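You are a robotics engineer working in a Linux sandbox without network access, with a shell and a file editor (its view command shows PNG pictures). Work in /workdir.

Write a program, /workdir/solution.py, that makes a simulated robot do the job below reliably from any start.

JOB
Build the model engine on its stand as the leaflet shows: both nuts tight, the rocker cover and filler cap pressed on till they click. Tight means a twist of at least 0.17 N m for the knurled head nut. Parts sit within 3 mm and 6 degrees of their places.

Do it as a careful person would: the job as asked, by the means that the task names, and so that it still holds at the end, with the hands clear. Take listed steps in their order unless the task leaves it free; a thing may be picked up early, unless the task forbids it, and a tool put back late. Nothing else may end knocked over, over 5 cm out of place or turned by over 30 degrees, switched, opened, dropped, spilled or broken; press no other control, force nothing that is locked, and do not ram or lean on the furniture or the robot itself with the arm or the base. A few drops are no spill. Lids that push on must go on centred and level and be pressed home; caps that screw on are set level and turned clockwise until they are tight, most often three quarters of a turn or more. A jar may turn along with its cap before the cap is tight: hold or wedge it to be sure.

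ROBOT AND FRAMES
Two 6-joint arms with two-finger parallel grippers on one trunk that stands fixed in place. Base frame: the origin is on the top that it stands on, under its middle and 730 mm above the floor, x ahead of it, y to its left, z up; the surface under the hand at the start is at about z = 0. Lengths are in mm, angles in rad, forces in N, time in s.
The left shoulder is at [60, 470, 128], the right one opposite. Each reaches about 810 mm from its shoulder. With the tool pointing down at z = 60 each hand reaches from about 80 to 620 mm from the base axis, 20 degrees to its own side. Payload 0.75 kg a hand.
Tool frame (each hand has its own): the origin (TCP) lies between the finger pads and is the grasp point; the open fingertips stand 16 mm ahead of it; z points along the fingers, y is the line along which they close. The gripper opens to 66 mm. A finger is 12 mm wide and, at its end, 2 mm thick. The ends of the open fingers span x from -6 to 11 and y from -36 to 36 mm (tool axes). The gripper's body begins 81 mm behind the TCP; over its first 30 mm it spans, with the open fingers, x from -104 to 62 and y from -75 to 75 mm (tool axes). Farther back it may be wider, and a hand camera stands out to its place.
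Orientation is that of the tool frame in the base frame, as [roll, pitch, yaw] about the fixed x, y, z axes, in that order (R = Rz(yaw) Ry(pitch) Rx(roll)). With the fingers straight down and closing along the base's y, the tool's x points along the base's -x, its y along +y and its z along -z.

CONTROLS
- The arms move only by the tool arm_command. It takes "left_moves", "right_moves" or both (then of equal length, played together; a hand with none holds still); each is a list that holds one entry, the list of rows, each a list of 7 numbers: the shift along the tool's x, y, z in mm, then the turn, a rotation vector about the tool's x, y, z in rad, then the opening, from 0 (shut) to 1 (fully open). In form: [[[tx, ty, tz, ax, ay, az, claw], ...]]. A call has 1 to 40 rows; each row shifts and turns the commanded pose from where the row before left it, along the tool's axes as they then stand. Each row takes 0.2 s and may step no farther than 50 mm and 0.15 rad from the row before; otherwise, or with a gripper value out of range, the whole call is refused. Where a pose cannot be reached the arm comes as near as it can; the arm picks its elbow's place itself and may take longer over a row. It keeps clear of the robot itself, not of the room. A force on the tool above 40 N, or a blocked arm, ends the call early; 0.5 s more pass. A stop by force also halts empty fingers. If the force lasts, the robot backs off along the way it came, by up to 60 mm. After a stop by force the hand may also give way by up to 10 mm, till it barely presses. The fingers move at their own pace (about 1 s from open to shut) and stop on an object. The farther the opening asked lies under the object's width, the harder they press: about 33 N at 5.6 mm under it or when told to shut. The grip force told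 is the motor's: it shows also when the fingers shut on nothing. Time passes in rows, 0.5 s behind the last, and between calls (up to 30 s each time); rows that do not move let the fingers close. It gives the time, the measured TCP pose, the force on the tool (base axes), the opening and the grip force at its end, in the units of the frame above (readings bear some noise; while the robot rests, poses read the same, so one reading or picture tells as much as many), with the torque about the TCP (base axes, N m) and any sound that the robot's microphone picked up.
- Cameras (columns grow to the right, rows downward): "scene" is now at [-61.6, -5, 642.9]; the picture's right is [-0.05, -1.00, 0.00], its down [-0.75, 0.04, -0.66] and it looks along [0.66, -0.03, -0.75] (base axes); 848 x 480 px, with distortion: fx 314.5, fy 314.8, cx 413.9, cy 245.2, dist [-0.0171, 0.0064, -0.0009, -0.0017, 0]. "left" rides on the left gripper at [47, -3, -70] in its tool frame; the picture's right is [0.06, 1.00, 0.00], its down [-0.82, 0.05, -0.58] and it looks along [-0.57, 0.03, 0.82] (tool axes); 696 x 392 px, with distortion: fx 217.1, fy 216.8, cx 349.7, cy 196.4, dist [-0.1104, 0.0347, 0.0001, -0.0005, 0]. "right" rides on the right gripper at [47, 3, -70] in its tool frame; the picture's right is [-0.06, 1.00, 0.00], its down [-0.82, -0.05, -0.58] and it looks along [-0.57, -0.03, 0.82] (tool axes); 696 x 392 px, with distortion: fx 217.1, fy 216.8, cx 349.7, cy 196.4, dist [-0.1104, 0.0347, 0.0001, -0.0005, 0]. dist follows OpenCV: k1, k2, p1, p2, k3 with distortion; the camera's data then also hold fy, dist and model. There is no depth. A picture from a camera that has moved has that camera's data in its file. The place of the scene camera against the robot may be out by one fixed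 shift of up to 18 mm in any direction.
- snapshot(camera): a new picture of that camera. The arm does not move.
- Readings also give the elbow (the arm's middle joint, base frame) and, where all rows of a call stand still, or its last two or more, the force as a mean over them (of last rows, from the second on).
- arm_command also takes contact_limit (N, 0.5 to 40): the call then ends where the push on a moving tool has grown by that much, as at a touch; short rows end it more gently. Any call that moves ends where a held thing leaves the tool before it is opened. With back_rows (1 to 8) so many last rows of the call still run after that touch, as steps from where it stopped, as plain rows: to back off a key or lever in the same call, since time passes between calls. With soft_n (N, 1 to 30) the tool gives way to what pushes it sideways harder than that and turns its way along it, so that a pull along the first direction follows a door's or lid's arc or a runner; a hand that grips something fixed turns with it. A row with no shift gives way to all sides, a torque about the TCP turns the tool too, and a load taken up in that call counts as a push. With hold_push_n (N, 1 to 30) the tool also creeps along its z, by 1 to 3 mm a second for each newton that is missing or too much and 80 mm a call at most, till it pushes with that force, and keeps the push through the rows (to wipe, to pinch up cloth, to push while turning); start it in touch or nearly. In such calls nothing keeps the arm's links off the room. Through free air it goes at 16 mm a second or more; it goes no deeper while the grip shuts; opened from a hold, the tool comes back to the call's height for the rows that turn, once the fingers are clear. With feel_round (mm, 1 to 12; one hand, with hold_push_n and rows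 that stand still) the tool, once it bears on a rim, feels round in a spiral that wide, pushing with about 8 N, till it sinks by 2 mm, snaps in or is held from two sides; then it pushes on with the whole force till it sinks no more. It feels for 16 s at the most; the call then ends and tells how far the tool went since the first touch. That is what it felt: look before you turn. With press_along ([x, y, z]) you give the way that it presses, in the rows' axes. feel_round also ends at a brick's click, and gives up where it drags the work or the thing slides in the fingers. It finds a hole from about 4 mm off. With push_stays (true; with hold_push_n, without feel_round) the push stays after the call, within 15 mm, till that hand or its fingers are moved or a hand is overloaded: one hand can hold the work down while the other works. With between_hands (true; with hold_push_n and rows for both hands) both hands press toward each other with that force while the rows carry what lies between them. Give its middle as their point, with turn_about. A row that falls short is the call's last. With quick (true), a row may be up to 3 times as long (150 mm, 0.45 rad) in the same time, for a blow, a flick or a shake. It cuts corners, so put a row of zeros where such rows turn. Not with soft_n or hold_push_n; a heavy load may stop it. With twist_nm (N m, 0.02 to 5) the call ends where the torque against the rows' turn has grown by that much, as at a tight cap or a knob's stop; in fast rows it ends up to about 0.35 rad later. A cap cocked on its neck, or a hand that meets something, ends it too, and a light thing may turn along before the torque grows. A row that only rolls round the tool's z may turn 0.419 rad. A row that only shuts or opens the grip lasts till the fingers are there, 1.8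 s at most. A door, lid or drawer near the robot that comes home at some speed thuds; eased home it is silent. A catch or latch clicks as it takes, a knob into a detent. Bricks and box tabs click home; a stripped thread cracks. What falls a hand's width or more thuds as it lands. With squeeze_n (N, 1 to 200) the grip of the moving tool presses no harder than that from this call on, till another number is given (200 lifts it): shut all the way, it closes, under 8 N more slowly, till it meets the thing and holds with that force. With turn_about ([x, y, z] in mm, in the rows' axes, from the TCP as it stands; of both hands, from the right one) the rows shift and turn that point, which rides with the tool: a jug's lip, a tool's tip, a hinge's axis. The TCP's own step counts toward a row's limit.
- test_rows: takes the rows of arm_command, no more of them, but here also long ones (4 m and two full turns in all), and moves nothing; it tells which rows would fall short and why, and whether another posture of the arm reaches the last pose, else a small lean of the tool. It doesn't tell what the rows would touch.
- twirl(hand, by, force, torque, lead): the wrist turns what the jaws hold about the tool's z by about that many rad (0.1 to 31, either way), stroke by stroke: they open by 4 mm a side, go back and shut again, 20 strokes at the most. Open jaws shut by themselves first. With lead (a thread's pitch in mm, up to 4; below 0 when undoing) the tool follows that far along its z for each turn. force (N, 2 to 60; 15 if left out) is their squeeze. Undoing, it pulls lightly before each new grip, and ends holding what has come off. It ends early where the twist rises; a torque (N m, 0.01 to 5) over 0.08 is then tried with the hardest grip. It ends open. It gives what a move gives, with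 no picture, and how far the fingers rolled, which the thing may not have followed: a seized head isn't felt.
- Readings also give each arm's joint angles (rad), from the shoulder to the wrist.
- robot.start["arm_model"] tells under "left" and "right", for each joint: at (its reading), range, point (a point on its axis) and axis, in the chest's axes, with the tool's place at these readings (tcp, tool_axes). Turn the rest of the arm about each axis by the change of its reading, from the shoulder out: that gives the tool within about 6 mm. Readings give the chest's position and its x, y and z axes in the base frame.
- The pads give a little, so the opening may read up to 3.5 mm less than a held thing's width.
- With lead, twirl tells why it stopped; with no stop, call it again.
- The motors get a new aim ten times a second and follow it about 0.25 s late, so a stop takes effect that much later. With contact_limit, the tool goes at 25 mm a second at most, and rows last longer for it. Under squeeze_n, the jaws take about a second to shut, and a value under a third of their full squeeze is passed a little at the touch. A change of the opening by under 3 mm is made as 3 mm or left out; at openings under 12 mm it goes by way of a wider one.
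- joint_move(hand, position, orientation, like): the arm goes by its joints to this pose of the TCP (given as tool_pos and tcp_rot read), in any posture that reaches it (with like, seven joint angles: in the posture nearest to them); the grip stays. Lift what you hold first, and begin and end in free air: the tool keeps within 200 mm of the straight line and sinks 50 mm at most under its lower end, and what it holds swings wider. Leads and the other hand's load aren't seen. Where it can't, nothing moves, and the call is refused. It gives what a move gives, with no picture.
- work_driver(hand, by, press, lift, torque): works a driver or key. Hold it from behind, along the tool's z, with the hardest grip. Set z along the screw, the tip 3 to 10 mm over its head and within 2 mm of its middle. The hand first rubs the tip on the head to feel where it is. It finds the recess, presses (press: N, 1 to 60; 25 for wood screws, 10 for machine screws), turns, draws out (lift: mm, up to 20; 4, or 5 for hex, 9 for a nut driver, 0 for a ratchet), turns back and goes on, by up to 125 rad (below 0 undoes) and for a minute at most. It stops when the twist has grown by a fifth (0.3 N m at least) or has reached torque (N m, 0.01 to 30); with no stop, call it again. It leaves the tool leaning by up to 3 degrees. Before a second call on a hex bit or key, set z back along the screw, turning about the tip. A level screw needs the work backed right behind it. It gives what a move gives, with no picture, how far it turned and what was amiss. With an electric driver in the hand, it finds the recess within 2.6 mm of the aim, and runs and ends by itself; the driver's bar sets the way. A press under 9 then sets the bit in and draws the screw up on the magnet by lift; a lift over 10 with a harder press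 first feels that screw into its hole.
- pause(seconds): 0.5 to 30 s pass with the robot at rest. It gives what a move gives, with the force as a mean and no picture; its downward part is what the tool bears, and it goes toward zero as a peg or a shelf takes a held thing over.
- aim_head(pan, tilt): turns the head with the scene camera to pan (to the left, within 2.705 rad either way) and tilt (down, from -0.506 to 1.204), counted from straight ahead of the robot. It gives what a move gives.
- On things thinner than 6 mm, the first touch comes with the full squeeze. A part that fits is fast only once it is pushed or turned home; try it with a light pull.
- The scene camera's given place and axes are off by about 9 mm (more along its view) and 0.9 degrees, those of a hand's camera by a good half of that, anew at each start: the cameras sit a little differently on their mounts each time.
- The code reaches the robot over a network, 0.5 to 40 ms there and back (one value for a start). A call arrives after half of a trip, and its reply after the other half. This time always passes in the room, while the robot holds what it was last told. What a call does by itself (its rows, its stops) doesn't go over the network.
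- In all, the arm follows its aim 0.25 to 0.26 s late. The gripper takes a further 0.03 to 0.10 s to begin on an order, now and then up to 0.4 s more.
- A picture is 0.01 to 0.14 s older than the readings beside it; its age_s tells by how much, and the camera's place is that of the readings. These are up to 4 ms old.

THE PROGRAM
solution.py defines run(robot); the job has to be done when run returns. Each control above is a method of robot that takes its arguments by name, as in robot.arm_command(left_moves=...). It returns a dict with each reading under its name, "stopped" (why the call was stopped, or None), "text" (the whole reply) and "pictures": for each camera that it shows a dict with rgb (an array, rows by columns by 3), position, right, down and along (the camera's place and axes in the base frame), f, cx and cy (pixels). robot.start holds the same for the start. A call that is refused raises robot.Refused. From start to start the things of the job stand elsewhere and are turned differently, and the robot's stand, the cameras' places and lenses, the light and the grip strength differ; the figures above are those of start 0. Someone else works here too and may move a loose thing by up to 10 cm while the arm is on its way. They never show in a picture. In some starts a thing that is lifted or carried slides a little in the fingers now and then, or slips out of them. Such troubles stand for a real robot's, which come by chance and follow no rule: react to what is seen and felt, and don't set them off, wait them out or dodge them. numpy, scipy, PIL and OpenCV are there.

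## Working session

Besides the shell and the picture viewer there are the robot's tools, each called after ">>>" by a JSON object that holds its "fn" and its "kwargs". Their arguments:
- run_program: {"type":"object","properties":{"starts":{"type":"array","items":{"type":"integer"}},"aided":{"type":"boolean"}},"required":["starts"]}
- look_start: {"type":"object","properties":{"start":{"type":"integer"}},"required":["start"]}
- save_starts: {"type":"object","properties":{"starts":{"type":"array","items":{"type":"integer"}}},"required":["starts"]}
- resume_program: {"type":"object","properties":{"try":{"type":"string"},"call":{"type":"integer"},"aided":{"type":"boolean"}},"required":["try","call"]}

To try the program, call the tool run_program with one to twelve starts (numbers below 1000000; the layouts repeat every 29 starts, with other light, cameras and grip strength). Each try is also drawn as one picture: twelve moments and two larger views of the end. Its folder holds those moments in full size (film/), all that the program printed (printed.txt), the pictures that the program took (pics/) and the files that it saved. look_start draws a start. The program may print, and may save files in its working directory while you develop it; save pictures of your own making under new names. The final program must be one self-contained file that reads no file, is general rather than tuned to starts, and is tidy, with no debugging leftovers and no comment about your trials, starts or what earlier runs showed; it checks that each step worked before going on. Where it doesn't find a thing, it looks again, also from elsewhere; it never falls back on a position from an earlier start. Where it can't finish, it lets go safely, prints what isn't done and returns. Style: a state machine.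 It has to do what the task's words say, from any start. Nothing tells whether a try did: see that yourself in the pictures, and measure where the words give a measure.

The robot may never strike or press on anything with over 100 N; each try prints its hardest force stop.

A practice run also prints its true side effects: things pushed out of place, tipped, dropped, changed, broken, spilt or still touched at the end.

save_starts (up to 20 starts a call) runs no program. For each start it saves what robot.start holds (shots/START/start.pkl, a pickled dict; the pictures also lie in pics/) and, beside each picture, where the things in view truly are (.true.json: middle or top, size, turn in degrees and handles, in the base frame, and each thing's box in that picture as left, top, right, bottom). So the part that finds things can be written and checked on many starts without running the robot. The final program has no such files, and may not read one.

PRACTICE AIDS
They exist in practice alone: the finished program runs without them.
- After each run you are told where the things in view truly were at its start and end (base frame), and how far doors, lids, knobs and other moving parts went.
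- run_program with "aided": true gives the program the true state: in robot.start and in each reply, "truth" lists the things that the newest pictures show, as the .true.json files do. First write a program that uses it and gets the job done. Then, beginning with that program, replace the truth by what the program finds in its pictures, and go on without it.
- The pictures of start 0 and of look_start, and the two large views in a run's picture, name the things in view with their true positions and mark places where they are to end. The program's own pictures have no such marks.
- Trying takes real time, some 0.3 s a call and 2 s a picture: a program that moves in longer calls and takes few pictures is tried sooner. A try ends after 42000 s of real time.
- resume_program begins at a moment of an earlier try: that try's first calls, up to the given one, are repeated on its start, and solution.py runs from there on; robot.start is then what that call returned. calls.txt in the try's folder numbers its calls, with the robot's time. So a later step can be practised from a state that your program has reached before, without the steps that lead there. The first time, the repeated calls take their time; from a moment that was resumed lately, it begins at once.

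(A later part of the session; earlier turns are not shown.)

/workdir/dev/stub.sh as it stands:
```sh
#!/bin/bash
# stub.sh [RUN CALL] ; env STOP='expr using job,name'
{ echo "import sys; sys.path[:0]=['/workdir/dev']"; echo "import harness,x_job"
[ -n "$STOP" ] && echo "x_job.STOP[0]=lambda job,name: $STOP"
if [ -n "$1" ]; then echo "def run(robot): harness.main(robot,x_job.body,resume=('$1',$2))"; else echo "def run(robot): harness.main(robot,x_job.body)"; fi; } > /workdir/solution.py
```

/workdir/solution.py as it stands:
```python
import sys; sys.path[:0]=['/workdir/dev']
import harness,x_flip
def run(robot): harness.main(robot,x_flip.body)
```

```bash
cd /workdir && awk '/SEARCH head/{n=1} n' runs/068_start473/log.txt | grep -v "look" | cut -c1-200 | head -60; grep -E "==|Setback|DROPPED|LET GO" runs/068_start473/log.txt | tail -22 | cut -c1-200
```

```text
== [287] t=363 real=470 SEARCH head me [ 459.1 -232.1  171.1] z157.7 y-89.9 T0.4 | true [387.0, -239.0, 74.0] [9.0, 139.0] y21.0 T90
  inspect [ 446.1 -235.1   13.9]
   sight [('head', 91, 0.37), ('head', 135, 0.35), ('head', 58, 0.35), ('head', 134, 0.33)]
   sight [('head', 91, 0.33), ('head', 91, 0.3), ('head', 90, 0.28), ('head', 91, 0.27)]
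   sight [('head', 90, 0.32), ('head', 101, 0.3), ('head', 91, 0.3), ('head', 86, 0.29)]
  ADOPT head 0.32 True me [ 543.4 -175.4   66.7] z68.9 y83.6 T89.9 | true [387.0, -239.0, 74.0] [9.0, 139.0] y21.0 T90
  inspect [ 376.1 -217.1   13.9]
  inspect [ 524.1 -257.1   13.9]
   sight [('head', 93, 0.38), ('head', 93, 0.37), ('head', 93, 0.35), ('head', 93, 0.35)]
   sight [('head', 91, 0.31), ('head', 91, 0.29), ('head', 98, 0.28), ('head', 97, 0.25)]
   sight [('head', 92, 0.33), ('head', 96, 0.29), ('head', 90, 0.28), ('head', 96, 0.28)]
  ADOPT head 0.33 True me [ 544.4 -159.7   70.6] z74.4 y87.6 T91.8 | true [387.0, -239.0, 74.0] [9.0, 139.0] y21.0 T90
  inspect [ 326.3 -243.3   13.9]
   sight [('head', 136, 0.39), ('head', 136, 0.38), ('head', 58, 0.2), ('head', 128, 0.14)]
  inspect [ 524.2 -257.1   13.9]
   sight [('head', 94, 0.37), ('head', 94, 0.37), ('head', 74, 0.3), ('head', 74, 0.3)]
   sight [('head', 93, 0.31), ('head', 93, 0.28), ('head', 93, 0.28), ('head', 93, 0.28)]
  inspect [ 444.1 -235.1   13.9]
   sight [('head', 89, 0.45), ('head', 81, 0.35), ('head', 88, 0.34), ('head', 77, 0.2)]
   sight [('head', 90, 0.44), ('head', 90, 0.44), ('head', 90, 0.44), ('head', 90, 0.29)]
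  ADOPT head 0.44 True me [ 382.6 -238.8   73.6] z73.6 y-44.1 T90.1 | true [387.0, -239.0, 74.0] [9.0, 139.0] y21.0 T90
== [321] t=528 real=700 CHOOSE head me [ 382.6 -238.8   73.6] z73.6 y-44.1 T90.1 | true [387.0, -239.0, 74.0] [9.0, 139.0] y21.0 T90
== [321] t=528 real=701 PICK head me [ 382.6 -238.8   73.6] z73.6 y-44.1 T90.1 | true [387.0, -239.0, 74.0] [9.0, 139.0] y21.0 T90
   move head right cost 7.1 mounts False lean [0, 0] goal [ 321.3 -225.2   73.9] T90
== [325] t=541 real=710 SEARCH head me [ 382.6 -238.8   73.6] z73.6 y-44.1 T90.1 | true [387.0, -239.0, 74.0] [9.0, 139.0] y21.0 T90
  inspect [ 376.3 -217.2   13.9]
   sight [('head', 90, 0.32), ('head', 87, 0.14), ('head', 89, 0.11), ('head', 92, 0.09)]
   sight [('head', 89, 0.41), ('head', 90, 0.41), ('head', 98, 0.22), ('head', 81, 0.12)]
  ADOPT head 0.41 True me [ 382.  -239.4   73.8] z73.7 y-152.3 T89.5 | true [387.0, -239.0, 74.0] [9.0, 139.0] y21.0 T90
  inspect [ 524.3 -255.1   13.9]
   sight [('head', 94, 0.39), ('head', 93, 0.38), ('head', 93, 0.38), ('head', 93, 0.36)]
   sight [('head', 99, 0.38), ('head', 99, 0.3), ('head', 99, 0.28), ('head', 70, 0.17)]
== [337] t=605 real=801 CHOOSE head me [ 382.  -239.5   73.8] z73.7 y-152.3 T89.5 | true [387.0, -239.0, 74.0] [9.0, 139.0] y21.0 T90
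== [337] t=605 real=802 PICK head me [ 382.  -239.5   73.8] z73.7 y-152.3 T89.5 | true [387.0, -239.0, 74.0] [9.0, 139.0] y21.0 T90
   move head right cost 7.1 mounts False lean [0, 0] goal [ 321.4 -225.3   73.9] T90
      take [ 0.4 -0.7 -0.1] [0.5 0.4 1.2]
== [348] t=631 real=824 SET_DOWN head me [ 381.3 -240.4  106.5] z106.7 y-2.7 T90.4 | true [386.0, -240.0, 107.0] [41.0, 172.0] y-18.0 T90
      sink 4.0 F0 -> -0.1 [ -41.7 -180.4    0.3] [0.7 1.4 2. ] 0.1
      sink 3.0 F0 -> -0.3 [ -41.6 -180.3    0.3] [-0.1  0.6 11.4] 0.2
      sink 3.0 F2.5 -> -0.3 [ -41.5 -180.3    0.3] [-1.7 -1.  12.2] 0.2
== [357] t=642 real=843 CHOOSE head me [ 333.3 -228.5   73.9] z73.9 y-49.2 T90.0 | true [339.0, -230.0, 74.0] [9.0, 139.0] y-18.0 T90
== [358] t=642 real=845 PICK head me [ 333.3 -228.5   73.9] z73.9 y-49.2 T90.0 | true [339.0, -230.0, 74.0] [9.0, 139.0] y-18.0 T90
   move head right cost 4.5 mounts False lean [45, 45] goal [ 332.5 -225.2    8.9] T0
      take [0.6 0.1 0.2] [0.4 0.  1.9]
== [369] t=655 real=859 SET_DOWN head me [ 318.6 -232.5  106.5] z109.3 y11.7 T102.8 | true [339.0, -232.0, 108.0] [43.0, 173.0] y55.0 T90
      sink 4.0 F0 -> 0.3 [ -30.  -181.     0.3] [-0.8 -0.4  1.6] 0.2
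      sink 3.3 F0 -> 0.2 [ -30.  -181.2    0.3] [ 1.1 -0.7  6. ] 0.2
      sink 3.2 F2.5 -> 0.3 [ -29.9 -181.     0.3] [-0.1 -1.4  8.9] 0.2
== [378] t=671 real=881 CHOOSE head me [ 333.5 -222.9   22.6] z9.1 y-15.4 T0.2 | true [334.0, -225.0, 28.0] [9.0, 47.0] y-15.0 T0
== [378] t=671 real=881 PICK head me [ 333.5 -222.9   22.6] z9.1 y-15.4 T0.2 | true [334.0, -225.0, 28.0] [9.0, 47.0] y-15.0 T0
   move head right cost 1.3 mounts True lean [10, 10] goal [362.2 -45.1  96.1] T0
      take [-0.6 -0.  -0.2] [0.1 0.3 1.3]
== [389] t=686 real=897 INSERT head me [ 333.  -223.4   57.2] z43.7 y-15.4 T0.5 | true [333.0, -225.0, 62.0] [43.0, 81.0] y-15.0 T0
   align [0. 0. 0.] [ 0.3  0.7 -0. ] -0.2 7.3
   align [0. 0. 0.] [ 0.1 -0.4  0. ] -0.1 5.3
      sink 5.0 F0 -> 31.8 [ 0.1 -0.9  0. ] [5.7 8.3 1.2] 0.3
      sink 4.8 F0 -> 26.2 [-0.4 -1.   0. ] [5.8 9.5 1.6] 0.1
   thread 3.2 0.0 [-0.3 -0.9  0. ]
   thread -3.2 0.1 [-0.1 -0.4  0. ]
   thread -9.9 0.3 [ 0.1 -0.1  0. ]
== [357] t=642 real=843 CHOOSE head me [ 333.3 -228.5   73.9] z73.9 y-49.2 T90.0 | true [339.0, -230.0, 74.0] [9.0, 139.0] y-18.0 T90
== [358] t=642 real=845 PICK head me [ 333.3 -228.5   73.9] z73.9 y-49.2 T90.0 | true [339.0, -230.0, 74.0] [9.0, 139.0] y-18.0 T90
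== [369] t=655 real=859 SET_DOWN head me [ 318.6 -232.5  106.5] z109.3 y11.7 T102.8 | true [339.0, -232.0, 108.0] [43.0, 173.0] y55.0 T90
== [378] t=671 real=881 CHOOSE head me [ 333.5 -222.9   22.6] z9.1 y-15.4 T0.2 | true [334.0, -225.0, 28.0] [9.0, 47.0] y-15.0 T0
== [378] t=671 real=881 PICK head me [ 333.5 -222.9   22.6] z9.1 y-15.4 T0.2 | true [334.0, -225.0, 28.0] [9.0, 47.0] y-15.0 T0
== [389] t=686 real=897 INSERT head me [ 333.  -223.4   57.2] z43.7 y-15.4 T0.5 | true [333.0, -225.0, 62.0] [43.0, 81.0] y-15.0 T0
== [419] t=720 real=969 CHECK head me [365.9 -44.7 109.7] z96.2 y-89.9 T0.2 | true [366.0, -46.0, 114.0] [95.0, 134.0] y-90.0 T1
== [421] t=722 real=971 CHOOSE rocker cover 
== [421] t=722 real=971 PICK rocker cover me [ 258.7 -329.6   17.8] z9.3 y41.3 T0.1 | true [258.0, -331.0, 21.0] [9.0, 33.0] y41.0 T0
== [432] t=735 real=986 INSERT rocker cover me [ 258.4 -329.8   52.9] z44.4 y41.3 T0.7 | true [258.0, -332.0, 56.0] [44.0, 68.0] y41.0 T0
Setback: stopped in row 5 (right hand): the held thing left the tool; the commanded pose is now the measured one
== [433] t=737 real=989 RECOVER rocker cover me [ 320.3 -244.4  127.4] z118.9 y55.7 T0.6 | true [258.0, -332.0, 56.0] [44.0, 68.0] y41.0 T0
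== [438] t=745 real=993 SEARCH rocker cover me [ 320.  -245.6  127.6] z119.1 y55.7 T0.3 | true [258.0, -332.0, 56.0] [44.0, 68.0] y41.0 T0
== [444] t=759 real=1013 CHOOSE rocker cover me [ 271.8 -312.5   18.2] z9.9 y45.7 T12.3 | true [273.0, -315.0, 21.0] [9.0, 33.0] y45.0 T0
== [504] t=759 real=1022 PICK rocker cover me [ 271.8 -312.5   18.2] z9.9 y45.7 T12.3 | true [273.0, -315.0, 21.0] [9.0, 33.0] y45.0 T0
== [515] t=781 real=1037 SET_DOWN rocker cover me [ 272.9 -312.8   53.1] z44.6 y45.8 T3.3 | true [273.0, -315.0, 56.0] [44.0, 68.0] y46.0 T0
== [525] t=793 real=1058 CHOOSE rocker cover me [ 291.3 -336.5   17.6] z9.1 y29.9 T0.3 | true [291.0, -338.0, 21.0] [9.0, 33.0] y30.0 T0
== [525] t=793 real=1058 PICK rocker cover me [ 291.3 -336.5   17.6] z9.1 y29.9 T0.3 | true [291.0, -338.0, 21.0] [9.0, 33.0] y30.0 T0
== [536] t=801 real=1069 INSERT rocker cover me [ 291.  -337.3   52.8] z44.3 y30.3 T0.7 | true [290.0, -339.0, 56.0] [44.0, 68.0] y30.0 T0
== [552] t=818 real=1106 CHECK rocker cover me [362.3 -45.2 124.3] z115.8 y90.8 T0.5 | true [362.0, -47.0, 127.0] [115.0, 139.0] y91.0 T1
== [554] t=820 real=1108 CHOOSE  
== [554] t=820 real=1108 FINISH  
```

```bash
cd /workdir && (python3 dev/t_plan.py $(seq 5000 5009) > /tmp/p1.txt 2>&1 & python3 dev/t_plan.py $(seq 5010 5019) > /tmp/p2.txt 2>&1; wait); cat /tmp/p1.txt /tmp/p2.txt | cut -c1-420; grep -c NO /tmp/p1.txt /tmp/p2.txt
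```

```text
5000 iston:T90r7.2/0,0>T90r3.6/45,45>r0.5/0 eaner:T25r2.0/10,15>r1.0/10
5001
5002 MOVE stand 4s right 3.5 [-17.3  10. ] 12
5003
5004 MOVE stand 5s right 3.6 [-42.   0.] 0 iston:T90r5.7/33,53>r0.5/0 eaner:T14r2.0/6,8>r1.1/10
5005 iston:T90l4.5/38,52>r0.5/0
5006 MOVE stand 8s right 3.1 [-19.3  -5.2] -12 cover:T18r2.7/18,0>r0.8/0
5007 iston:T90l4.4/38,52>r0.5/0
5008 MOVE stand 5s right 5.3 [-40.6  10.9] 12 ilter:l3.0/0,0>r2.0/20 stack:T90r5.5/47,45>r1.4/10
5009 MOVE stand 6s left 4.7 [-40.6  10.9] 0 cover:T10r1.6/3,8>r0.7/0
5010 ilter:l3.3/0 nut:T54r2.9/9,45>r0.7/0
5011
5012 r cap:T38r1.7/23,15>r0.5/0
5013
5014
5015
5016 iston:T90l5.1/40,52>l0.7/0
5017 ilter:r4.5/30
5018 iston:T90l5.3/40,52>r0.5/0 iston:T90l4.5/38,52>r0.5/0
5019 MOVE piston 4s left 1.1 [40. 88.] -3 MOVE stand 2s right 8.1 [-15.5  58. ] -24 nut:T180r9.7/38,53>T90l4.0/45,45>r0.7/1
/tmp/p1.txt:0
/tmp/p2.txt:0
```

```bash
cd /workdir && rm -rf src_067 && cp -r src src_069 && STOP="job.setbacks>=4" dev/stub.sh && cat solution.py; df -h /workdir | tail -1
```

```text
import sys; sys.path[:0]=['/workdir/dev']
import harness,x_job
x_job.STOP[0]=lambda job,name: job.setbacks>=4
def run(robot): harness.main(robot,x_job.body)
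/dev/vda        252G   22G   61G  27% /
```

>>> {"fn": "run_program", "kwargs": {"starts": [476,477,478,479,480,481,482,483,484,485,486,487], "aided": true}}

```text
start 476: the program ran to its end; ended at 1192 s after 1372 calls; force stops 0; side effects: none; picture: runs/069_start476/film.png
truly, at the start (base frame, mm): engine display stand middle [362.0, -39.0, 70.0], turned -90.0 degrees; model engine block middle [477.0, 165.0, 30.0], turned -90.0 degrees; model piston middle [305.0, 117.0, 21.0], turned 11.0 degrees; model piston middle [177.0, 23.0, 10.0], turned 90.0 degrees; model piston middle [274.0, 351.0, 12.0], turned -11.0 degrees; model piston middle [263.0, 225.0, 21.0], turned -23.0 degrees; model head gasket middle [392.0, 165.0, 19.0], turned -90.0 degrees; model cylinder head middle [461.0, -252.0, 28.0], turned -90.0 degrees; model air cleaner middle [361.0, -432.0, 16.0], turned 13.0 degrees; model exhaust stack middle [305.0, -350.0, 39.0], turned 24.0 degrees; model radiator core middle [452.0, 283.0, 54.0], turned -90.0 degrees; model oil filter middle [254.0, -30.0, 26.0], turned 171.0 degrees; knurled head nut middle [274.0, 44.0, 16.0], turned 0.0 degrees; knurled head nut middle [209.0, -73.0, 16.0], turned -118.0 degrees; model rocker cover middle [445.0, -383.0, 21.0], turned -150.0 degrees; model filler cap middle [286.0, -408.0, 16.0], turned 92.0 degrees
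truly, at the end (base frame, mm): engine display stand middle [361.0, -38.0, 70.0], turned -90.0 degrees; model engine block middle [361.0, -47.0, 74.0], turned 90.0 degrees; model head gasket middle [361.0, -47.0, 96.0], turned -90.0 degrees; model cylinder head middle [365.0, -47.0, 116.0], turned -90.0 degrees; model air cleaner middle [405.0, -47.0, 134.0], turned 122.0 degrees; model exhaust stack middle [324.0, -75.0, 143.0], turned 53.0 degrees; model radiator core middle [362.0, 51.0, 70.0], turned -90.0 degrees; model oil filter middle [319.0, 6.0, 42.0], turned 74.0 degrees; knurled head nut middle [361.0, -102.0, 124.0], turned 11.0 degrees; knurled head nut middle [361.0, 10.0, 124.0], turned -88.0 degrees; model rocker cover middle [361.0, -47.0, 129.0], turned -90.0 degrees; model filler cap middle [361.0, -47.0, 141.0], turned 109.0 degrees; silicone tub middle [647.0, 443.0, 50.0], turned -76.0 degrees; yellow resin bottle middle [677.0, -477.0, 63.0], turned -98.0 degrees; teal resin bottle middle [647.0, -572.0, 63.0], turned -118.0 degrees; engine project board middle [362.0, -47.0, 12.0], turned -90.0 degrees
LEFT []

start 477: the program ran to its end; ended at 984 s after 1286 calls; force stops 0; side effects: none; picture: runs/069_start477/film.png
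truly, at the start (base frame, mm): engine display stand middle [207.0, -33.0, 68.0], turned -168.0 degrees; model engine block middle [472.0, 165.0, 30.0], turned -91.0 degrees; model piston middle [222.0, 209.0, 21.0], turned 7.0 degrees; model piston middle [378.0, 1.0, 21.0], turned 76.0 degrees; model piston middle [238.0, 84.0, 21.0], turned 61.0 degrees; model piston middle [216.0, 271.0, 21.0], turned 18.0 degrees; model head gasket middle [387.0, 167.0, 19.0], turned -91.0 degrees; model cylinder head middle [446.0, -251.0, 28.0], turned -91.0 degrees; model air cleaner middle [499.0, -370.0, 18.0], turned -10.0 degrees; model exhaust stack middle [298.0, -344.0, 39.0], turned -35.0 degrees; model radiator core middle [450.0, 284.0, 54.0], turned -91.0 degrees; model oil filter middle [370.0, 70.0, 26.0], turned 15.0 degrees; knurled head nut middle [426.0, -406.0, 16.0], turned 161.0 degrees; knurled head nut middle [258.0, -389.0, 16.0], turned -164.0 degrees; model rocker cover middle [346.0, -224.0, 21.0], turned -91.0 degrees; model filler cap middle [292.0, -170.0, 16.0], turned 129.0 degrees
truly, at the end (base frame, mm): engine display stand middle [203.0, -30.0, 68.0], turned -169.0 degrees; model engine block middle [195.0, -31.0, 72.0], turned 11.0 degrees; model piston middle [207.0, -28.0, 74.0], turned -52.0 degrees; model piston middle [158.0, -38.0, 79.0], turned -91.0 degrees; model piston middle [183.0, -33.0, 73.0], turned 88.0 degrees; model piston middle [232.0, -24.0, 81.0], turned -89.0 degrees; model head gasket middle [195.0, -32.0, 94.0], turned 11.0 degrees; model cylinder head middle [195.0, -35.0, 114.0], turned -169.0 degrees; model air cleaner middle [202.0, -74.0, 132.0], turned -2.0 degrees; model exhaust stack middle [159.0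, 1.0, 140.0], turned 26.0 degrees; model radiator core middle [290.0, -13.0, 70.0], turned 11.0 degrees; model oil filter middle [238.0, 19.0, 41.0], turned 11.0 degrees; knurled head nut middle [138.0, -43.0, 121.0], turned -140.0 degrees; knurled head nut middle [248.0, -21.0, 123.0], turned -130.0 degrees; model rocker cover middle [194.0, -31.0, 127.0], turned -169.0 degrees; model filler cap middle [193.0, -31.0, 139.0], turned 172.0 degrees
LEFT []

start 478: the program ran to its end; ended at 1051 s after 891 calls; force stops 0; side effects: none; picture: runs/069_start478/film.png
truly, at the start (base frame, mm): engine display stand middle [404.0, -19.0, 70.0], turned -99.0 degrees; model engine block middle [473.0, 176.0, 30.0], turned -90.0 degrees; model piston middle [242.0, 26.0, 21.0], turned -99.0 degrees; model piston middle [219.0, 123.0, 21.0], turned 135.0 degrees; model piston middle [289.0, 338.0, 21.0], turned -89.0 degrees; model piston middle [262.0, -78.0, 21.0], turned 100.0 degrees; model head gasket middle [388.0, 177.0, 19.0], turned -90.0 degrees; model cylinder head middle [456.0, -240.0, 28.0], turned -90.0 degrees; model air cleaner middle [354.0, -332.0, 18.0], turned -139.0 degrees; model exhaust stack middle [230.0, -310.0, 39.0], turned -37.0 degrees; model radiator core middle [449.0, 295.0, 54.0], turned -90.0 degrees; model oil filter middle [249.0, 286.0, 26.0], turned 120.0 degrees; knurled head nut middle [487.0, -352.0, 16.0], turned 40.0 degrees; knurled head nut middle [506.0, -446.0, 7.0], turned 39.0 degrees; model rocker cover middle [267.0, -396.0, 21.0], turned -138.0 degrees; model filler cap middle [232.0, -13.0, 16.0], turned -62.0 degrees
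truly, at the end (base frame, mm): engine display stand middle [383.0, -15.0, 70.0], turned -99.0 degrees; model engine block middle [382.0, -22.0, 74.0], turned 81.0 degrees; model head gasket middle [382.0, -22.0, 96.0], turned -99.0 degrees; model cylinder head middle [386.0, -23.0, 116.0], turned -99.0 degrees; model air cleaner middle [426.0, -29.0, 134.0], turned -132.0 degrees; model exhaust stack middle [340.0, -44.0, 143.0], turned -31.0 degrees; model radiator core middle [397.0, 73.0, 70.0], turned -99.0 degrees; model oil filter middle [348.0, 35.0, 42.0], turned -173.0 degrees; knurled head nut middle [391.0, 33.0, 124.0], turned 63.0 degrees; knurled head nut middle [373.0, -78.0, 124.0], turned 8.0 degrees; model rocker cover middle [382.0, -22.0, 129.0], turned -98.0 degrees; model filler cap middle [382.0, -22.0, 141.0], turned -70.0 degrees; silicone tub middle [647.0, 443.0, 50.0], turned -76.0 degrees; yellow resin bottle middle [677.0, -477.0, 63.0], turned -98.0 degrees; teal resin bottle middle [647.0, -572.0, 63.0], turned -118.0 degrees; engine project board middle [358.0, -35.0, 12.0], turned -90.0 degrees
LEFT []

start 479: the program ran to its end; ended at 1120 s after 919 calls; force stops 0; side effects: none; picture: runs/069_start479/film.png
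truly, at the start (base frame, mm): engine display stand middle [356.0, -42.0, 70.0], turned -90.0 degrees; model engine block middle [471.0, 162.0, 30.0], turned -90.0 degrees; model piston middle [233.0, 288.0, 21.0], turned 110.0 degrees; model piston middle [236.0, 205.0, 21.0], turned -80.0 degrees; model piston middle [288.0, 287.0, 21.0], turned 154.0 degrees; model piston middle [222.0, 67.0, 21.0], turned -40.0 degrees; model head gasket middle [386.0, 162.0, 19.0], turned -90.0 degrees; model cylinder head middle [455.0, -255.0, 28.0], turned -90.0 degrees; model air cleaner middle [462.0, -383.0, 18.0], turned -73.0 degrees; model exhaust stack middle [370.0, -303.0, 39.0], turned 48.0 degrees; model radiator core middle [447.0, 280.0, 54.0], turned -90.0 degrees; model oil filter middle [538.0, 352.0, 17.0], turned 69.0 degrees; knurled head nut middle [224.0, -41.0, 16.0], turned -8.0 degrees; knurled head nut middle [261.0, -83.0, 16.0], turned -116.0 degrees; model rocker cover middle [245.0, -323.0, 21.0], turned 84.0 degrees; model filler cap middle [327.0, -308.0, 16.0], turned -7.0 degrees
truly, at the end (base frame, mm): engine display stand middle [353.0, -40.0, 70.0], turned -92.0 degrees; model engine block middle [353.0, -49.0, 74.0], turned 88.0 degrees; model head gasket middle [353.0, -48.0, 96.0], turned -92.0 degrees; model cylinder head middle [356.0, -48.0, 116.0], turned -92.0 degrees; model air cleaner middle [397.0, -50.0, 134.0], turned -60.0 degrees; model exhaust stack middle [314.0, -75.0, 143.0], turned 78.0 degrees; model radiator core middle [355.0, 48.0, 70.0], turned -92.0 degrees; model oil filter middle [312.0, 5.0, 42.0], turned 20.0 degrees; knurled head nut middle [354.0, 8.0, 124.0], turned -51.0 degrees; knurled head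 nut middle [351.0, -104.0, 124.0], turned -129.0 degrees; model rocker cover middle [352.0, -48.0, 129.0], turned 88.0 degrees; model filler cap middle [352.0, -48.0, 141.0], turned 22.0 degrees; silicone tub middle [647.0, 443.0, 50.0], turned -76.0 degrees; yellow resin bottle middle [677.0, -477.0, 63.0], turned -98.0 degrees; engine project board middle [356.0, -50.0, 12.0], turned -90.0 degrees; teal resin bottle middle [647.0, -572.0, 63.0], turned -118.0 degrees
LEFT []

start 480: the program ran to its end; ended at 1151 s after 935 calls; force stops 0; side effects: none; picture: runs/069_start480/film.png
truly, at the start (base frame, mm): engine display stand middle [404.0, -28.0, 70.0], turned -84.0 degrees; model engine block middle [477.0, 165.0, 30.0], turned -90.0 degrees; model piston middle [175.0, 49.0, 10.0], turned -93.0 degrees; model piston middle [473.0, 317.0, 21.0], turned 147.0 degrees; model piston middle [371.0, 325.0, 21.0], turned -106.0 degrees; model piston middle [249.0, 328.0, 21.0], turned -39.0 degrees; model head gasket middle [392.0, 165.0, 19.0], turned -90.0 degrees; model cylinder head middle [461.0, -252.0, 28.0], turned -90.0 degrees; model air cleaner middle [428.0, -446.0, 14.0], turned -90.0 degrees; model exhaust stack middle [287.0, -419.0, 39.0], turned -27.0 degrees; model radiator core middle [452.0, 283.0, 54.0], turned -90.0 degrees; model oil filter middle [529.0, 345.0, 17.0], turned -101.0 degrees; knurled head nut middle [332.0, -176.0, 16.0], turned 115.0 degrees; knurled head nut middle [371.0, -220.0, 16.0], turned -38.0 degrees; model rocker cover middle [219.0, -320.0, 21.0], turned 118.0 degrees; model filler cap middle [248.0, -6.0, 16.0], turned -5.0 degrees
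truly, at the end (base frame, mm): engine display stand middle [372.0, -25.0, 70.0], turned -87.0 degrees; model engine block middle [373.0, -34.0, 74.0], turned -87.0 degrees; model head gasket middle [372.0, -32.0, 96.0], turned -88.0 degrees; model cylinder head middle [377.0, -33.0, 116.0], turned -87.0 degrees; model air cleaner middle [418.0, -31.0, 134.0], turned 34.0 degrees; model exhaust stack middle [337.0, -63.0, 143.0], turned 21.0 degrees; model radiator core middle [368.0, 64.0, 70.0], turned -87.0 degrees; model oil filter middle [329.0, 17.0, 42.0], turned -159.0 degrees; knurled head nut middle [370.0, 23.0, 124.0], turned 121.0 degrees; knurled head nut middle [375.0, -89.0, 124.0], turned -28.0 degrees; model rocker cover middle [374.0, -34.0, 129.0], turned 93.0 degrees; model filler cap middle [374.0, -34.0, 141.0], turned 15.0 degrees; engine project board middle [362.0, -47.0, 12.0], turned -90.0 degrees; yellow resin bottle middle [677.0, -477.0, 63.0], turned -98.0 degrees; teal resin bottle middle [647.0, -572.0, 63.0], turned -118.0 degrees; silicone tub middle [647.0, 443.0, 50.0], turned -76.0 degrees
LEFT []

start 481: the program ran to its end; ended at 1168 s after 1001 calls; force stops 0; side effects: none; picture: runs/069_start481/film.png
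truly, at the start (base frame, mm): engine display stand middle [346.0, -30.0, 70.0], turned -92.0 degrees; model engine block middle [468.0, 170.0, 30.0], turned -92.0 degrees; model piston middle [342.0, 306.0, 21.0], turned 32.0 degrees; model piston middle [370.0, 370.0, 10.0], turned -5.0 degrees; model piston middle [289.0, 335.0, 21.0], turned -77.0 degrees; model piston middle [260.0, 127.0, 21.0], turned -171.0 degrees; model head gasket middle [383.0, 173.0, 19.0], turned -92.0 degrees; model cylinder head middle [438.0, -246.0, 28.0], turned -92.0 degrees; model air cleaner middle [310.0, -360.0, 18.0], turned 86.0 degrees; model exhaust stack middle [349.0, -417.0, 39.0], turned 67.0 degrees; model radiator core middle [447.0, 289.0, 54.0], turned -92.0 degrees; model oil filter middle [243.0, 73.0, 26.0], turned -164.0 degrees; knurled head nut middle [199.0, -303.0, 16.0], turned 3.0 degrees; knurled head nut middle [429.0, -375.0, 16.0], turned 12.0 degrees; model rocker cover middle [227.0, -34.0, 21.0], turned -15.0 degrees; model filler cap middle [311.0, -267.0, 16.0], turned 48.0 degrees
truly, at the end (base frame, mm): engine display stand middle [344.0, -27.0, 70.0], turned -91.0 degrees; model engine block middle [344.0, -35.0, 74.0], turned 89.0 degrees; model head gasket middle [343.0, -34.0, 96.0], turned -92.0 degrees; model cylinder head middle [347.0, -34.0, 116.0], turned -92.0 degrees; model air cleaner middle [388.0, -35.0, 134.0], turned 84.0 degrees; model exhaust stack middle [305.0, -61.0, 143.0], turned 95.0 degrees; model radiator core middle [346.0, 62.0, 70.0], turned -91.0 degrees; model oil filter middle [303.0, 19.0, 42.0], turned 149.0 degrees; knurled head nut middle [345.0, 21.0, 124.0], turned -39.0 degrees; knurled head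 nut middle [342.0, -91.0, 124.0], turned 74.0 degrees; model rocker cover middle [344.0, -34.0, 129.0], turned -92.0 degrees; model filler cap middle [344.0, -34.0, 141.0], turned 61.0 degrees; yellow resin bottle middle [677.0, -477.0, 63.0], turned -98.0 degrees; engine project board middle [346.0, -38.0, 12.0], turned -92.0 degrees; teal resin bottle middle [647.0, -572.0, 63.0], turned -118.0 degrees; silicone tub middle [647.0, 443.0, 50.0], turned -76.0 degrees
LEFT [] the exhaust stack is out of reach

start 482: the program ran to its end; ended at 1080 s after 923 calls; force stops 0; side effects: none; picture: runs/069_start482/film.png
truly, at the start (base frame, mm): engine display stand middle [357.0, -45.0, 70.0], turned 3.0 degrees; model engine block middle [462.0, 170.0, 30.0], turned -90.0 degrees; model piston middle [352.0, 281.0, 21.0], turned -96.0 degrees; model piston middle [217.0, -25.0, 21.0], turned 81.0 degrees; model piston middle [295.0, 203.0, 21.0], turned -116.0 degrees; model piston middle [284.0, 79.0, 21.0], turned 31.0 degrees; model head gasket middle [377.0, 170.0, 19.0], turned -90.0 degrees; model cylinder head middle [444.0, -247.0, 28.0], turned -90.0 degrees; model air cleaner middle [328.0, -330.0, 18.0], turned 18.0 degrees; model exhaust stack middle [501.0, -355.0, 39.0], turned 95.0 degrees; model radiator core middle [437.0, 288.0, 54.0], turned -90.0 degrees; model oil filter middle [210.0, 170.0, 26.0], turned -51.0 degrees; knurled head nut middle [345.0, -181.0, 16.0], turned -42.0 degrees; knurled head nut middle [281.0, -206.0, 16.0], turned -67.0 degrees; model rocker cover middle [306.0, -426.0, 20.0], turned -16.0 degrees; model filler cap middle [436.0, -376.0, 16.0], turned 12.0 degrees
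truly, at the end (base frame, mm): engine display stand middle [348.0, -62.0, 70.0], turned -13.0 degrees; model engine block middle [355.0, -64.0, 74.0], turned -13.0 degrees; model piston middle [319.0, -55.0, 82.0], turned -100.0 degrees; model piston middle [392.0, -72.0, 82.0], turned 91.0 degrees; model piston middle [368.0, -67.0, 76.0], turned -131.0 degrees; model piston middle [343.0, -61.0, 75.0], turned 47.0 degrees; model head gasket middle [355.0, -64.0, 96.0], turned 167.0 degrees; model cylinder head middle [356.0, -60.0, 116.0], turned -13.0 degrees; model air cleaner middle [365.0, -21.0, 134.0], turned 81.0 degrees; model exhaust stack middle [374.0, -106.0, 143.0], turned 53.0 degrees; model radiator core middle [261.0, -43.0, 70.0], turned -12.0 degrees; model oil filter middle [295.0, -93.0, 42.0], turned -54.0 degrees; knurled head nut middle [410.0, -76.0, 124.0], turned 56.0 degrees; knurled head nut middle [301.0, -52.0, 124.0], turned -43.0 degrees; model rocker cover middle [355.0, -64.0, 129.0], turned -12.0 degrees; model filler cap middle [355.0, -64.0, 141.0], turned 61.0 degrees
LEFT [] the fingers did not close on the piston

start 483: the program ran to its end; ended at 1219 s after 1097 calls; force stops 0; side effects: none; picture: runs/069_start483/film.png
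truly, at the start (base frame, mm): engine display stand middle [343.0, -36.0, 70.0], turned -90.0 degrees; model engine block middle [460.0, 181.0, 30.0], turned -94.0 degrees; model piston middle [321.0, 363.0, 10.0], turned -179.0 degrees; model piston middle [237.0, 47.0, 21.0], turned 92.0 degrees; model piston middle [281.0, 312.0, 21.0], turned -112.0 degrees; model piston middle [205.0, 11.0, 21.0], turned -70.0 degrees; model head gasket middle [374.0, 168.0, 19.0], turned -90.0 degrees; model cylinder head middle [440.0, -249.0, 28.0], turned -90.0 degrees; model air cleaner middle [332.0, -419.0, 18.0], turned -113.0 degrees; model exhaust stack middle [437.0, -401.0, 39.0], turned 8.0 degrees; model radiator core middle [434.0, 286.0, 54.0], turned -90.0 degrees; model oil filter middle [199.0, 231.0, 26.0], turned 52.0 degrees; knurled head nut middle [198.0, 59.0, 16.0], turned 108.0 degrees; knurled head nut middle [267.0, -352.0, 16.0], turned 5.0 degrees; model rocker cover middle [340.0, -224.0, 21.0], turned -90.0 degrees; model filler cap middle [212.0, -313.0, 16.0], turned 72.0 degrees
truly, at the end (base frame, mm): engine display stand middle [339.0, -34.0, 70.0], turned -91.0 degrees; model engine block middle [338.0, -41.0, 74.0], turned 89.0 degrees; model head gasket middle [338.0, -41.0, 96.0], turned -91.0 degrees; model cylinder head middle [342.0, -41.0, 116.0], turned -91.0 degrees; model air cleaner middle [382.0, -42.0, 134.0], turned -98.0 degrees; model exhaust stack middle [300.0, -68.0, 143.0], turned 55.0 degrees; model radiator core middle [340.0, 55.0, 70.0], turned -91.0 degrees; model oil filter middle [298.0, 10.0, 42.0], turned 126.0 degrees; knurled head nut middle [340.0, 14.0, 124.0], turned 110.0 degrees; knurled head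 nut middle [338.0, -98.0, 124.0], turned 9.0 degrees; model rocker cover middle [338.0, -41.0, 129.0], turned 89.0 degrees; model filler cap middle [338.0, -41.0, 141.0], turned 86.0 degrees; silicone tub middle [647.0, 443.0, 50.0], turned -76.0 degrees; yellow resin bottle middle [677.0, -477.0, 63.0], turned -98.0 degrees; engine project board middle [343.0, -43.0, 12.0], turned -90.0 degrees; teal resin bottle middle [647.0, -572.0, 63.0], turned -118.0 degrees
LEFT []

start 484: the program ran to its end; ended at 1146 s after 992 calls; force stops 0; side effects: none; picture: runs/069_start484/film.png
truly, at the start (base frame, mm): engine display stand middle [379.0, -39.0, 70.0], turned 56.0 degrees; model engine block middle [477.0, 165.0, 30.0], turned -90.0 degrees; model piston middle [259.0, 175.0, 21.0], turned 180.0 degrees; model piston middle [540.0, 221.0, 12.0], turned -175.0 degrees; model piston middle [203.0, -25.0, 21.0], turned 168.0 degrees; model piston middle [266.0, 331.0, 21.0], turned 100.0 degrees; model head gasket middle [392.0, 165.0, 19.0], turned -90.0 degrees; model cylinder head middle [461.0, -252.0, 28.0], turned -90.0 degrees; model air cleaner middle [441.0, -407.0, 18.0], turned -77.0 degrees; model exhaust stack middle [171.0, -297.0, 9.0], turned -92.0 degrees; model radiator core middle [452.0, 283.0, 54.0], turned -90.0 degrees; model oil filter middle [416.0, 320.0, 26.0], turned 92.0 degrees; knurled head nut middle [366.0, -405.0, 16.0], turned 72.0 degrees; knurled head nut middle [353.0, -277.0, 16.0], turned 120.0 degrees; model rocker cover middle [291.0, -324.0, 21.0], turned -89.0 degrees; model filler cap middle [214.0, -62.0, 16.0], turned 36.0 degrees
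truly, at the end (base frame, mm): engine display stand middle [338.0, -28.0, 70.0], turned 64.0 degrees; model engine block middle [341.0, -21.0, 74.0], turned 64.0 degrees; model head gasket middle [341.0, -20.0, 96.0], turned -116.0 degrees; model cylinder head middle [338.0, -19.0, 116.0], turned 64.0 degrees; model air cleaner middle [302.0, -1.0, 134.0], turned -102.0 degrees; model exhaust stack middle [388.0, -11.0, 143.0], turned -149.0 degrees; model radiator core middle [299.0, -108.0, 70.0], turned -116.0 degrees; model oil filter middle [357.0, -86.0, 42.0], turned 79.0 degrees; knurled head nut middle [366.0, 30.0, 124.0], turned 95.0 degrees; knurled head nut middle [317.0, -71.0, 124.0], turned 156.0 degrees; model rocker cover middle [342.0, -20.0, 129.0], turned -116.0 degrees; model filler cap middle [342.0, -20.0, 141.0], turned 129.0 degrees; silicone tub middle [647.0, 443.0, 50.0], turned -76.0 degrees; yellow resin bottle middle [677.0, -477.0, 63.0], turned -98.0 degrees; engine project board middle [362.0, -47.0, 12.0], turned -90.0 degrees; teal resin bottle middle [647.0, -572.0, 63.0], turned -118.0 degrees
LEFT []

start 485: the program ran to its end; ended at 1233 s after 1000 calls; force stops 0; side effects: none; picture: runs/069_start485/film.png
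truly, at the start (base frame, mm): engine display stand middle [362.0, -35.0, 70.0], turned 53.0 degrees; model engine block middle [477.0, 165.0, 30.0], turned -90.0 degrees; model piston middle [295.0, 194.0, 21.0], turned 15.0 degrees; model piston middle [330.0, 316.0, 21.0], turned -111.0 degrees; model piston middle [242.0, 214.0, 21.0], turned -127.0 degrees; model piston middle [317.0, 238.0, 21.0], turned 104.0 degrees; model head gasket middle [392.0, 165.0, 19.0], turned -90.0 degrees; model cylinder head middle [461.0, -252.0, 28.0], turned -90.0 degrees; model air cleaner middle [508.0, -354.0, 18.0], turned 170.0 degrees; model exhaust stack middle [282.0, -368.0, 39.0], turned -84.0 degrees; model radiator core middle [452.0, 283.0, 54.0], turned -90.0 degrees; model oil filter middle [203.0, 2.0, 26.0], turned 72.0 degrees; knurled head nut middle [222.0, -366.0, 16.0], turned 96.0 degrees; knurled head nut middle [343.0, -404.0, 16.0], turned 133.0 degrees; model rocker cover middle [475.0, -440.0, 19.0], turned -92.0 degrees; model filler cap middle [382.0, -318.0, 16.0], turned -62.0 degrees
truly, at the end (base frame, mm): engine display stand middle [329.0, -39.0, 70.0], turned 62.0 degrees; model engine block middle [333.0, -32.0, 74.0], turned 62.0 degrees; model head gasket middle [333.0, -32.0, 96.0], turned -118.0 degrees; model cylinder head middle [329.0, -30.0, 116.0], turned 62.0 degrees; model air cleaner middle [293.0, -11.0, 134.0], turned -114.0 degrees; model exhaust stack middle [379.0, -24.0, 143.0], turned -38.0 degrees; model radiator core middle [287.0, -118.0, 70.0], turned -117.0 degrees; model oil filter middle [346.0, -97.0, 42.0], turned -2.0 degrees; knurled head nut middle [307.0, -82.0, 124.0], turned 129.0 degrees; knurled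 head nut middle [359.0, 17.0, 124.0], turned -177.0 degrees; model rocker cover middle [333.0, -31.0, 129.0], turned 63.0 degrees; model filler cap middle [333.0, -31.0, 141.0], turned -13.0 degrees; yellow resin bottle middle [677.0, -477.0, 63.0], turned -98.0 degrees; teal resin bottle middle [647.0, -572.0, 63.0], turned -118.0 degrees; silicone tub middle [647.0, 443.0, 50.0], turned -76.0 degrees; engine project board middle [362.0, -47.0, 12.0], turned -90.0 degrees
LEFT [] stopped in row 6 (right hand): the held thing left the tool; the commanded pose is now the measured one

start 486: the program ran to its end; ended at 1084 s after 985 calls; force stops 0; side effects: none; picture: runs/069_start486/film.png
truly, at the start (base frame, mm): engine display stand middle [280.0, -39.0, 70.0], turned -22.0 degrees; model engine block middle [458.0, 161.0, 30.0], turned -88.0 degrees; model piston middle [411.0, 320.0, 21.0], turned 145.0 degrees; model piston middle [346.0, 293.0, 21.0], turned 3.0 degrees; model piston middle [236.0, 267.0, 21.0], turned -137.0 degrees; model piston middle [246.0, 96.0, 21.0], turned -65.0 degrees; model head gasket middle [373.0, 159.0, 19.0], turned -88.0 degrees; model cylinder head middle [455.0, -256.0, 28.0], turned -88.0 degrees; model air cleaner middle [505.0, -368.0, 18.0], turned -154.0 degrees; model exhaust stack middle [350.0, -277.0, 39.0], turned 97.0 degrees; model radiator core middle [430.0, 278.0, 54.0], turned -88.0 degrees; model oil filter middle [266.0, 352.0, 17.0], turned -85.0 degrees; knurled head nut middle [284.0, -280.0, 16.0], turned -111.0 degrees; knurled head nut middle [189.0, -314.0, 10.0], turned -69.0 degrees; model rocker cover middle [334.0, -431.0, 21.0], turned 157.0 degrees;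 model filler cap middle [300.0, -351.0, 16.0], turned 58.0 degrees
truly, at the end (base frame, mm): engine display stand middle [279.0, -39.0, 70.0], turned -21.0 degrees; model engine block middle [287.0, -42.0, 74.0], turned 159.0 degrees; model piston middle [322.0, -55.0, 82.0], turned -28.0 degrees; model piston middle [299.0, -46.0, 75.0], turned -3.0 degrees; model piston middle [252.0, -29.0, 82.0], turned -115.0 degrees; model piston middle [275.0, -38.0, 76.0], turned -42.0 degrees; model head gasket middle [287.0, -41.0, 96.0], turned -21.0 degrees; model cylinder head middle [289.0, -37.0, 116.0], turned -21.0 degrees; model air cleaner middle [303.0, 0.0, 134.0], turned -145.0 degrees; model exhaust stack middle [301.0, -86.0, 143.0], turned 124.0 degrees; model radiator core middle [196.0, -7.0, 70.0], turned -21.0 degrees; model oil filter middle [223.0, -62.0, 42.0], turned -141.0 degrees; knurled head nut middle [234.0, -22.0, 124.0], turned -77.0 degrees; knurled head nut middle [339.0, -61.0, 124.0], turned 81.0 degrees; model rocker cover middle [287.0, -41.0, 129.0], turned 160.0 degrees; model filler cap middle [287.0, -41.0, 141.0], turned 111.0 degrees
LEFT []

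start 487: the program ran to its end; ended at 1106 s after 898 calls; force stops 0; side effects: none; picture: runs/069_start487/film.png
truly, at the start (base frame, mm): engine display stand middle [288.0, -28.0, 70.0], turned 17.0 degrees; model engine block middle [477.0, 165.0, 30.0], turned -90.0 degrees; model piston middle [441.0, 332.0, 21.0], turned 116.0 degrees; model piston middle [258.0, 94.0, 21.0], turned 179.0 degrees; model piston middle [508.0, 267.0, 21.0], turned -147.0 degrees; model head gasket middle [392.0, 165.0, 19.0], turned -90.0 degrees; model cylinder head middle [461.0, -252.0, 28.0], turned -90.0 degrees; model air cleaner middle [214.0, -343.0, 18.0], turned -113.0 degrees; model exhaust stack middle [383.0, -252.0, 39.0], turned 49.0 degrees; model radiator core middle [452.0, 283.0, 54.0], turned -90.0 degrees; model oil filter middle [208.0, 164.0, 26.0], turned -113.0 degrees; knurled head nut middle [269.0, -141.0, 16.0], turned 92.0 degrees; knurled head nut middle [470.0, -400.0, 16.0], turned 117.0 degrees; model rocker cover middle [340.0, -387.0, 21.0], turned 16.0 degrees; model filler cap middle [490.0, -359.0, 16.0], turned -177.0 degrees; engine project board middle [362.0, -47.0, 12.0], turned -90.0 degrees
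truly, at the end (base frame, mm): engine display stand middle [291.0, -39.0, 70.0], turned 12.0 degrees; model engine block middle [300.0, -37.0, 74.0], turned -168.0 degrees; model piston middle [312.0, -35.0, 75.0], turned -111.0 degrees; model piston middle [287.0, -40.0, 75.0], turned 176.0 degrees; model piston middle [263.0, -45.0, 82.0], turned -108.0 degrees; model piston middle [336.0, -29.0, 82.0], turned -121.0 degrees; model head gasket middle [299.0, -37.0, 96.0], turned -168.0 degrees; model cylinder head middle [299.0, -33.0, 116.0], turned 12.0 degrees; model air cleaner middle [290.0, 6.0, 134.0], turned -32.0 degrees; model exhaust stack middle [335.0, -68.0, 143.0], turned 90.0 degrees; model radiator core middle [205.0, -58.0, 70.0], turned 12.0 degrees; model oil filter middle [257.0, -89.0, 42.0], turned -86.0 degrees; knurled head nut middle [244.0, -49.0, 124.0], turned -153.0 degrees; knurled head nut middle [354.0, -25.0, 124.0], turned 156.0 degrees; model rocker cover middle [300.0, -37.0, 129.0], turned 13.0 degrees; model filler cap middle [300.0, -37.0, 141.0], turned -148.0 degrees
LEFT []
```

```bash
cd /workdir; cat dev/brief.sh; dev/brief.sh 069 | cut -c1-260 | head -70
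```

```text
#!/bin/bash
# brief.sh RUN : one line per part
python3 - "$1" <<'P'
import sys,re
L=open(f'/workdir/runs/{sys.argv[1]}/log.txt').read().split('\n');out=[];cur='';ns=0
def flush():
    global cur
    if cur: out.append(cur)
    cur=''
for l in L:
    l=re.sub(r' +',' ',l).replace('[ ','[')
    m=re.match(r'== \[(\d+)\] t=(\d+) real=\d+ (\w+) ?(.*?)( me .*)?$',l)
    if m:
        n,t,s,k=m.group(1,2,3,4)
        if s=='PICK': flush();cur=f'[{n}] {k.strip()[-7:]}'
        elif s in('SEARCH','RECOVER','DRAG','SET_DOWN','FINISH','REVIEW'): cur+=f' {s}[{n},t{t}]'
        elif s=='SCREW': cur+='.'
        continue
    if l.startswith(' move'): m=re.search(r'(left|right) cost (\S+) mounts (\w+) lean (\[.*?\])',l);cur+=f' {m[1][0]}{m[2]} {m[4].replace(" ","")} '
    elif l.startswith(' align'): cur+='a'
    elif l.startswith(' thread'): cur+=' t'+'/'.join(l.split()[1:3])
    elif l.startswith(' rim'): cur+=' RIM'+l.split()[1]+' '
    elif l.startswith(' end'): cur+=l.replace(' 0. ]',']').replace(' -0. ]',']')
    elif l.startswith(' share'): cur+=' |'+l[7:]
    elif l.startswith(' seated'):
        v=[abs(float(x)) for x in l[l.index('[')+1:-1].split()]
        if max(v)>1.5 and not cur.endswith(l[l.index('['):]): cur+=l[l.index('['):]
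    elif 'nut miss' in l: cur+=','
    elif l.startswith(' tighten'): cur+=' T'+''.join(l.split()[-4:])
    elif l.startswith(' inspect'): cur+='i'
    elif l.startswith(' ADOPT'): cur+='+'
    elif l.startswith('Setback'): cur+=' !!'+l[9:70]
    elif 'heard' in l: cur+=' '+re.search(r"'heard': '(.*?)'",l)[1].upper()
    elif 'stopped in' in l: cur+=' STOP'+l.split()[0]+l.split(':')[1][:22]
    elif l.startswith(('END','Traceback','Given','STOPPED','The eng')) or 'Error' in l: flush();out.append(l)
flush();print('\n'.join(out))
PTraceback (most recent call last):
  File "<stdin>", line 2, in <module>
FileNotFoundError: [Errno 2] No such file or directory: '/workdir/runs/069/log.txt'
```

```bash
cd /workdir && grep -n "stack" runs/069_start481/log.txt | grep -v "look\|sight" | cut -c1-200 | head -24; grep -n -B14 -A6 "did not close" runs/069_start482/log.txt | cut -c1-200
```

```text
58:  ADOPT exhaust stack 0.32 True me [ 536.2 -253.9   17.9] z15.3 y-90.9 T84.9 | true [349.0, -417.0, 39.0] [9.0, 69.0] y67.0 T0
657:== [924] t=1083 real=2380 CHOOSE exhaust stack 
658:Setback: the exhaust stack is out of reach
659:== [931] t=1083 real=2387 RECOVER exhaust stack 
660:== [931] t=1083 real=2387 SEARCH exhaust stack 
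667:  ADOPT exhaust stack 0.37 True me [ 544.5 -264.8    6.7] z8.3 y91.6 T93.0 | true [349.0, -417.0, 39.0] [9.0, 69.0] y67.0 T0
673:  ADOPT exhaust stack 0.53 True me [ 345.1 -424.    36.6] z6.6 y-0.7 T0.3 | true [349.0, -417.0, 39.0] [9.0, 69.0] y67.0 T0
674:== [941] t=1103 real=2406 CHOOSE exhaust stack 
675:== [942] t=1103 real=2407 PICK exhaust stack me [ 345.1 -424.    36.6] z6.6 y-0.7 T0.3 | true [349.0, -417.0, 39.0] [9.0, 69.0] y67.0 T0
676:   move exhaust stack right cost 0.5 mounts True lean [0, 0] goal [305.1 -66.7 112. ] T0
683:== [953] t=1117 real=2421 INSERT exhaust stack me [ 346.2 -422.5   74.7] z44.7 y-1.1 T0.9 | true [349.0, -416.0, 75.0] [44.0, 105.0] y67.0 T1
699:== [970] t=1135 real=2459 CHECK exhaust stack me [305.1 -66.1 142.2] z112.2 y27.4 T0.1 | true [305.0, -61.0, 143.0] [113.0, 173.0] y95.0 T0
216-      sink 10.5 F0 -> 3.5 [0. 0. 0.] [2.  1.  6.4] 0.3
217-      sink 4.3 F0 -> 0.5 [0. 0. 0.] [-0.3 -1.1  4.3] 0.4
218-== [269] t=301 real=479 CHECK piston me [397.4 -67.9  81.9] z69.9 y4.3 T0.1 | true [392.0, -65.0, 98.0] [85.0, 110.0] y93.0 T2
219-  [271] look r stand:59,0.80,0.6 piston:24,0.95,0.8 block:179,0.78,0.7 head:195,0.75,0.6
220-   share 0.95
221-   seated True [-0.1 -0.2  0.6  0.1 -0.1  0. ]
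222-   seated True [-0.1 -0.2  0.6  0.1 -0.1  0. ]
223-== [271] t=303 real=484 CHOOSE piston 
224-== [275] t=303 real=484 PICK piston me [288.5  76.   20.9] z8.9 y-2.7 T0.0 | true [284.0, 79.0, 21.0] [9.0, 33.0] y31.0 T0
225-   move piston right cost 1.0 mounts True lean [10, 10] goal [372.8 -63.1  84.9] T0
226-  [277] look r piston:74,0.72,0.8 stand:47,0.68,1.7 gasket:144,0.78,1.7
227-  [279] look r piston:73,0.68,0.4 stand:35,0.74,1.9 gasket:156,0.77,0.5
228-  [281] look r piston:74,0.01,0.3! stand:35,0.55,0.8 gasket:158,0.75,1.1
229-      take [-1.3 -0.7 -0.2] [ 1.2  6.5 -0.1]
230:Setback: the fingers did not close on the piston
231-== [285] t=317 real=499 RECOVER piston me [288.4  76.8  21.6] z9.6 y-2.8 T0.0 | true [321.0, 116.0, 21.0] [9.0, 33.0] y29.0 T0
232-== [288] t=321 real=501 SEARCH piston me [288.4  76.8  21.6] z9.6 y-2.8 T0.0 | true [321.0, 116.0, 21.0] [9.0, 33.0] y29.0 T0
233-  [290] look s board:294,0.98,0.3 stand:249,0.80,0.9 diator:92,0.83,0.6 block:202,0.84,0.8 gasket:224,0.90,0.1 head:302,0.83,0.1  cover:120,0.88,0.3
234-  inspect [335.1 116.7  14. ]
235-  [292] look l board:82,0.93,1.0 stand:96,0.73,0.5 block:183,0.74,1.3 gasket:194,0.90,0.5
236-   sight [('piston', 0, 0.67)]
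```

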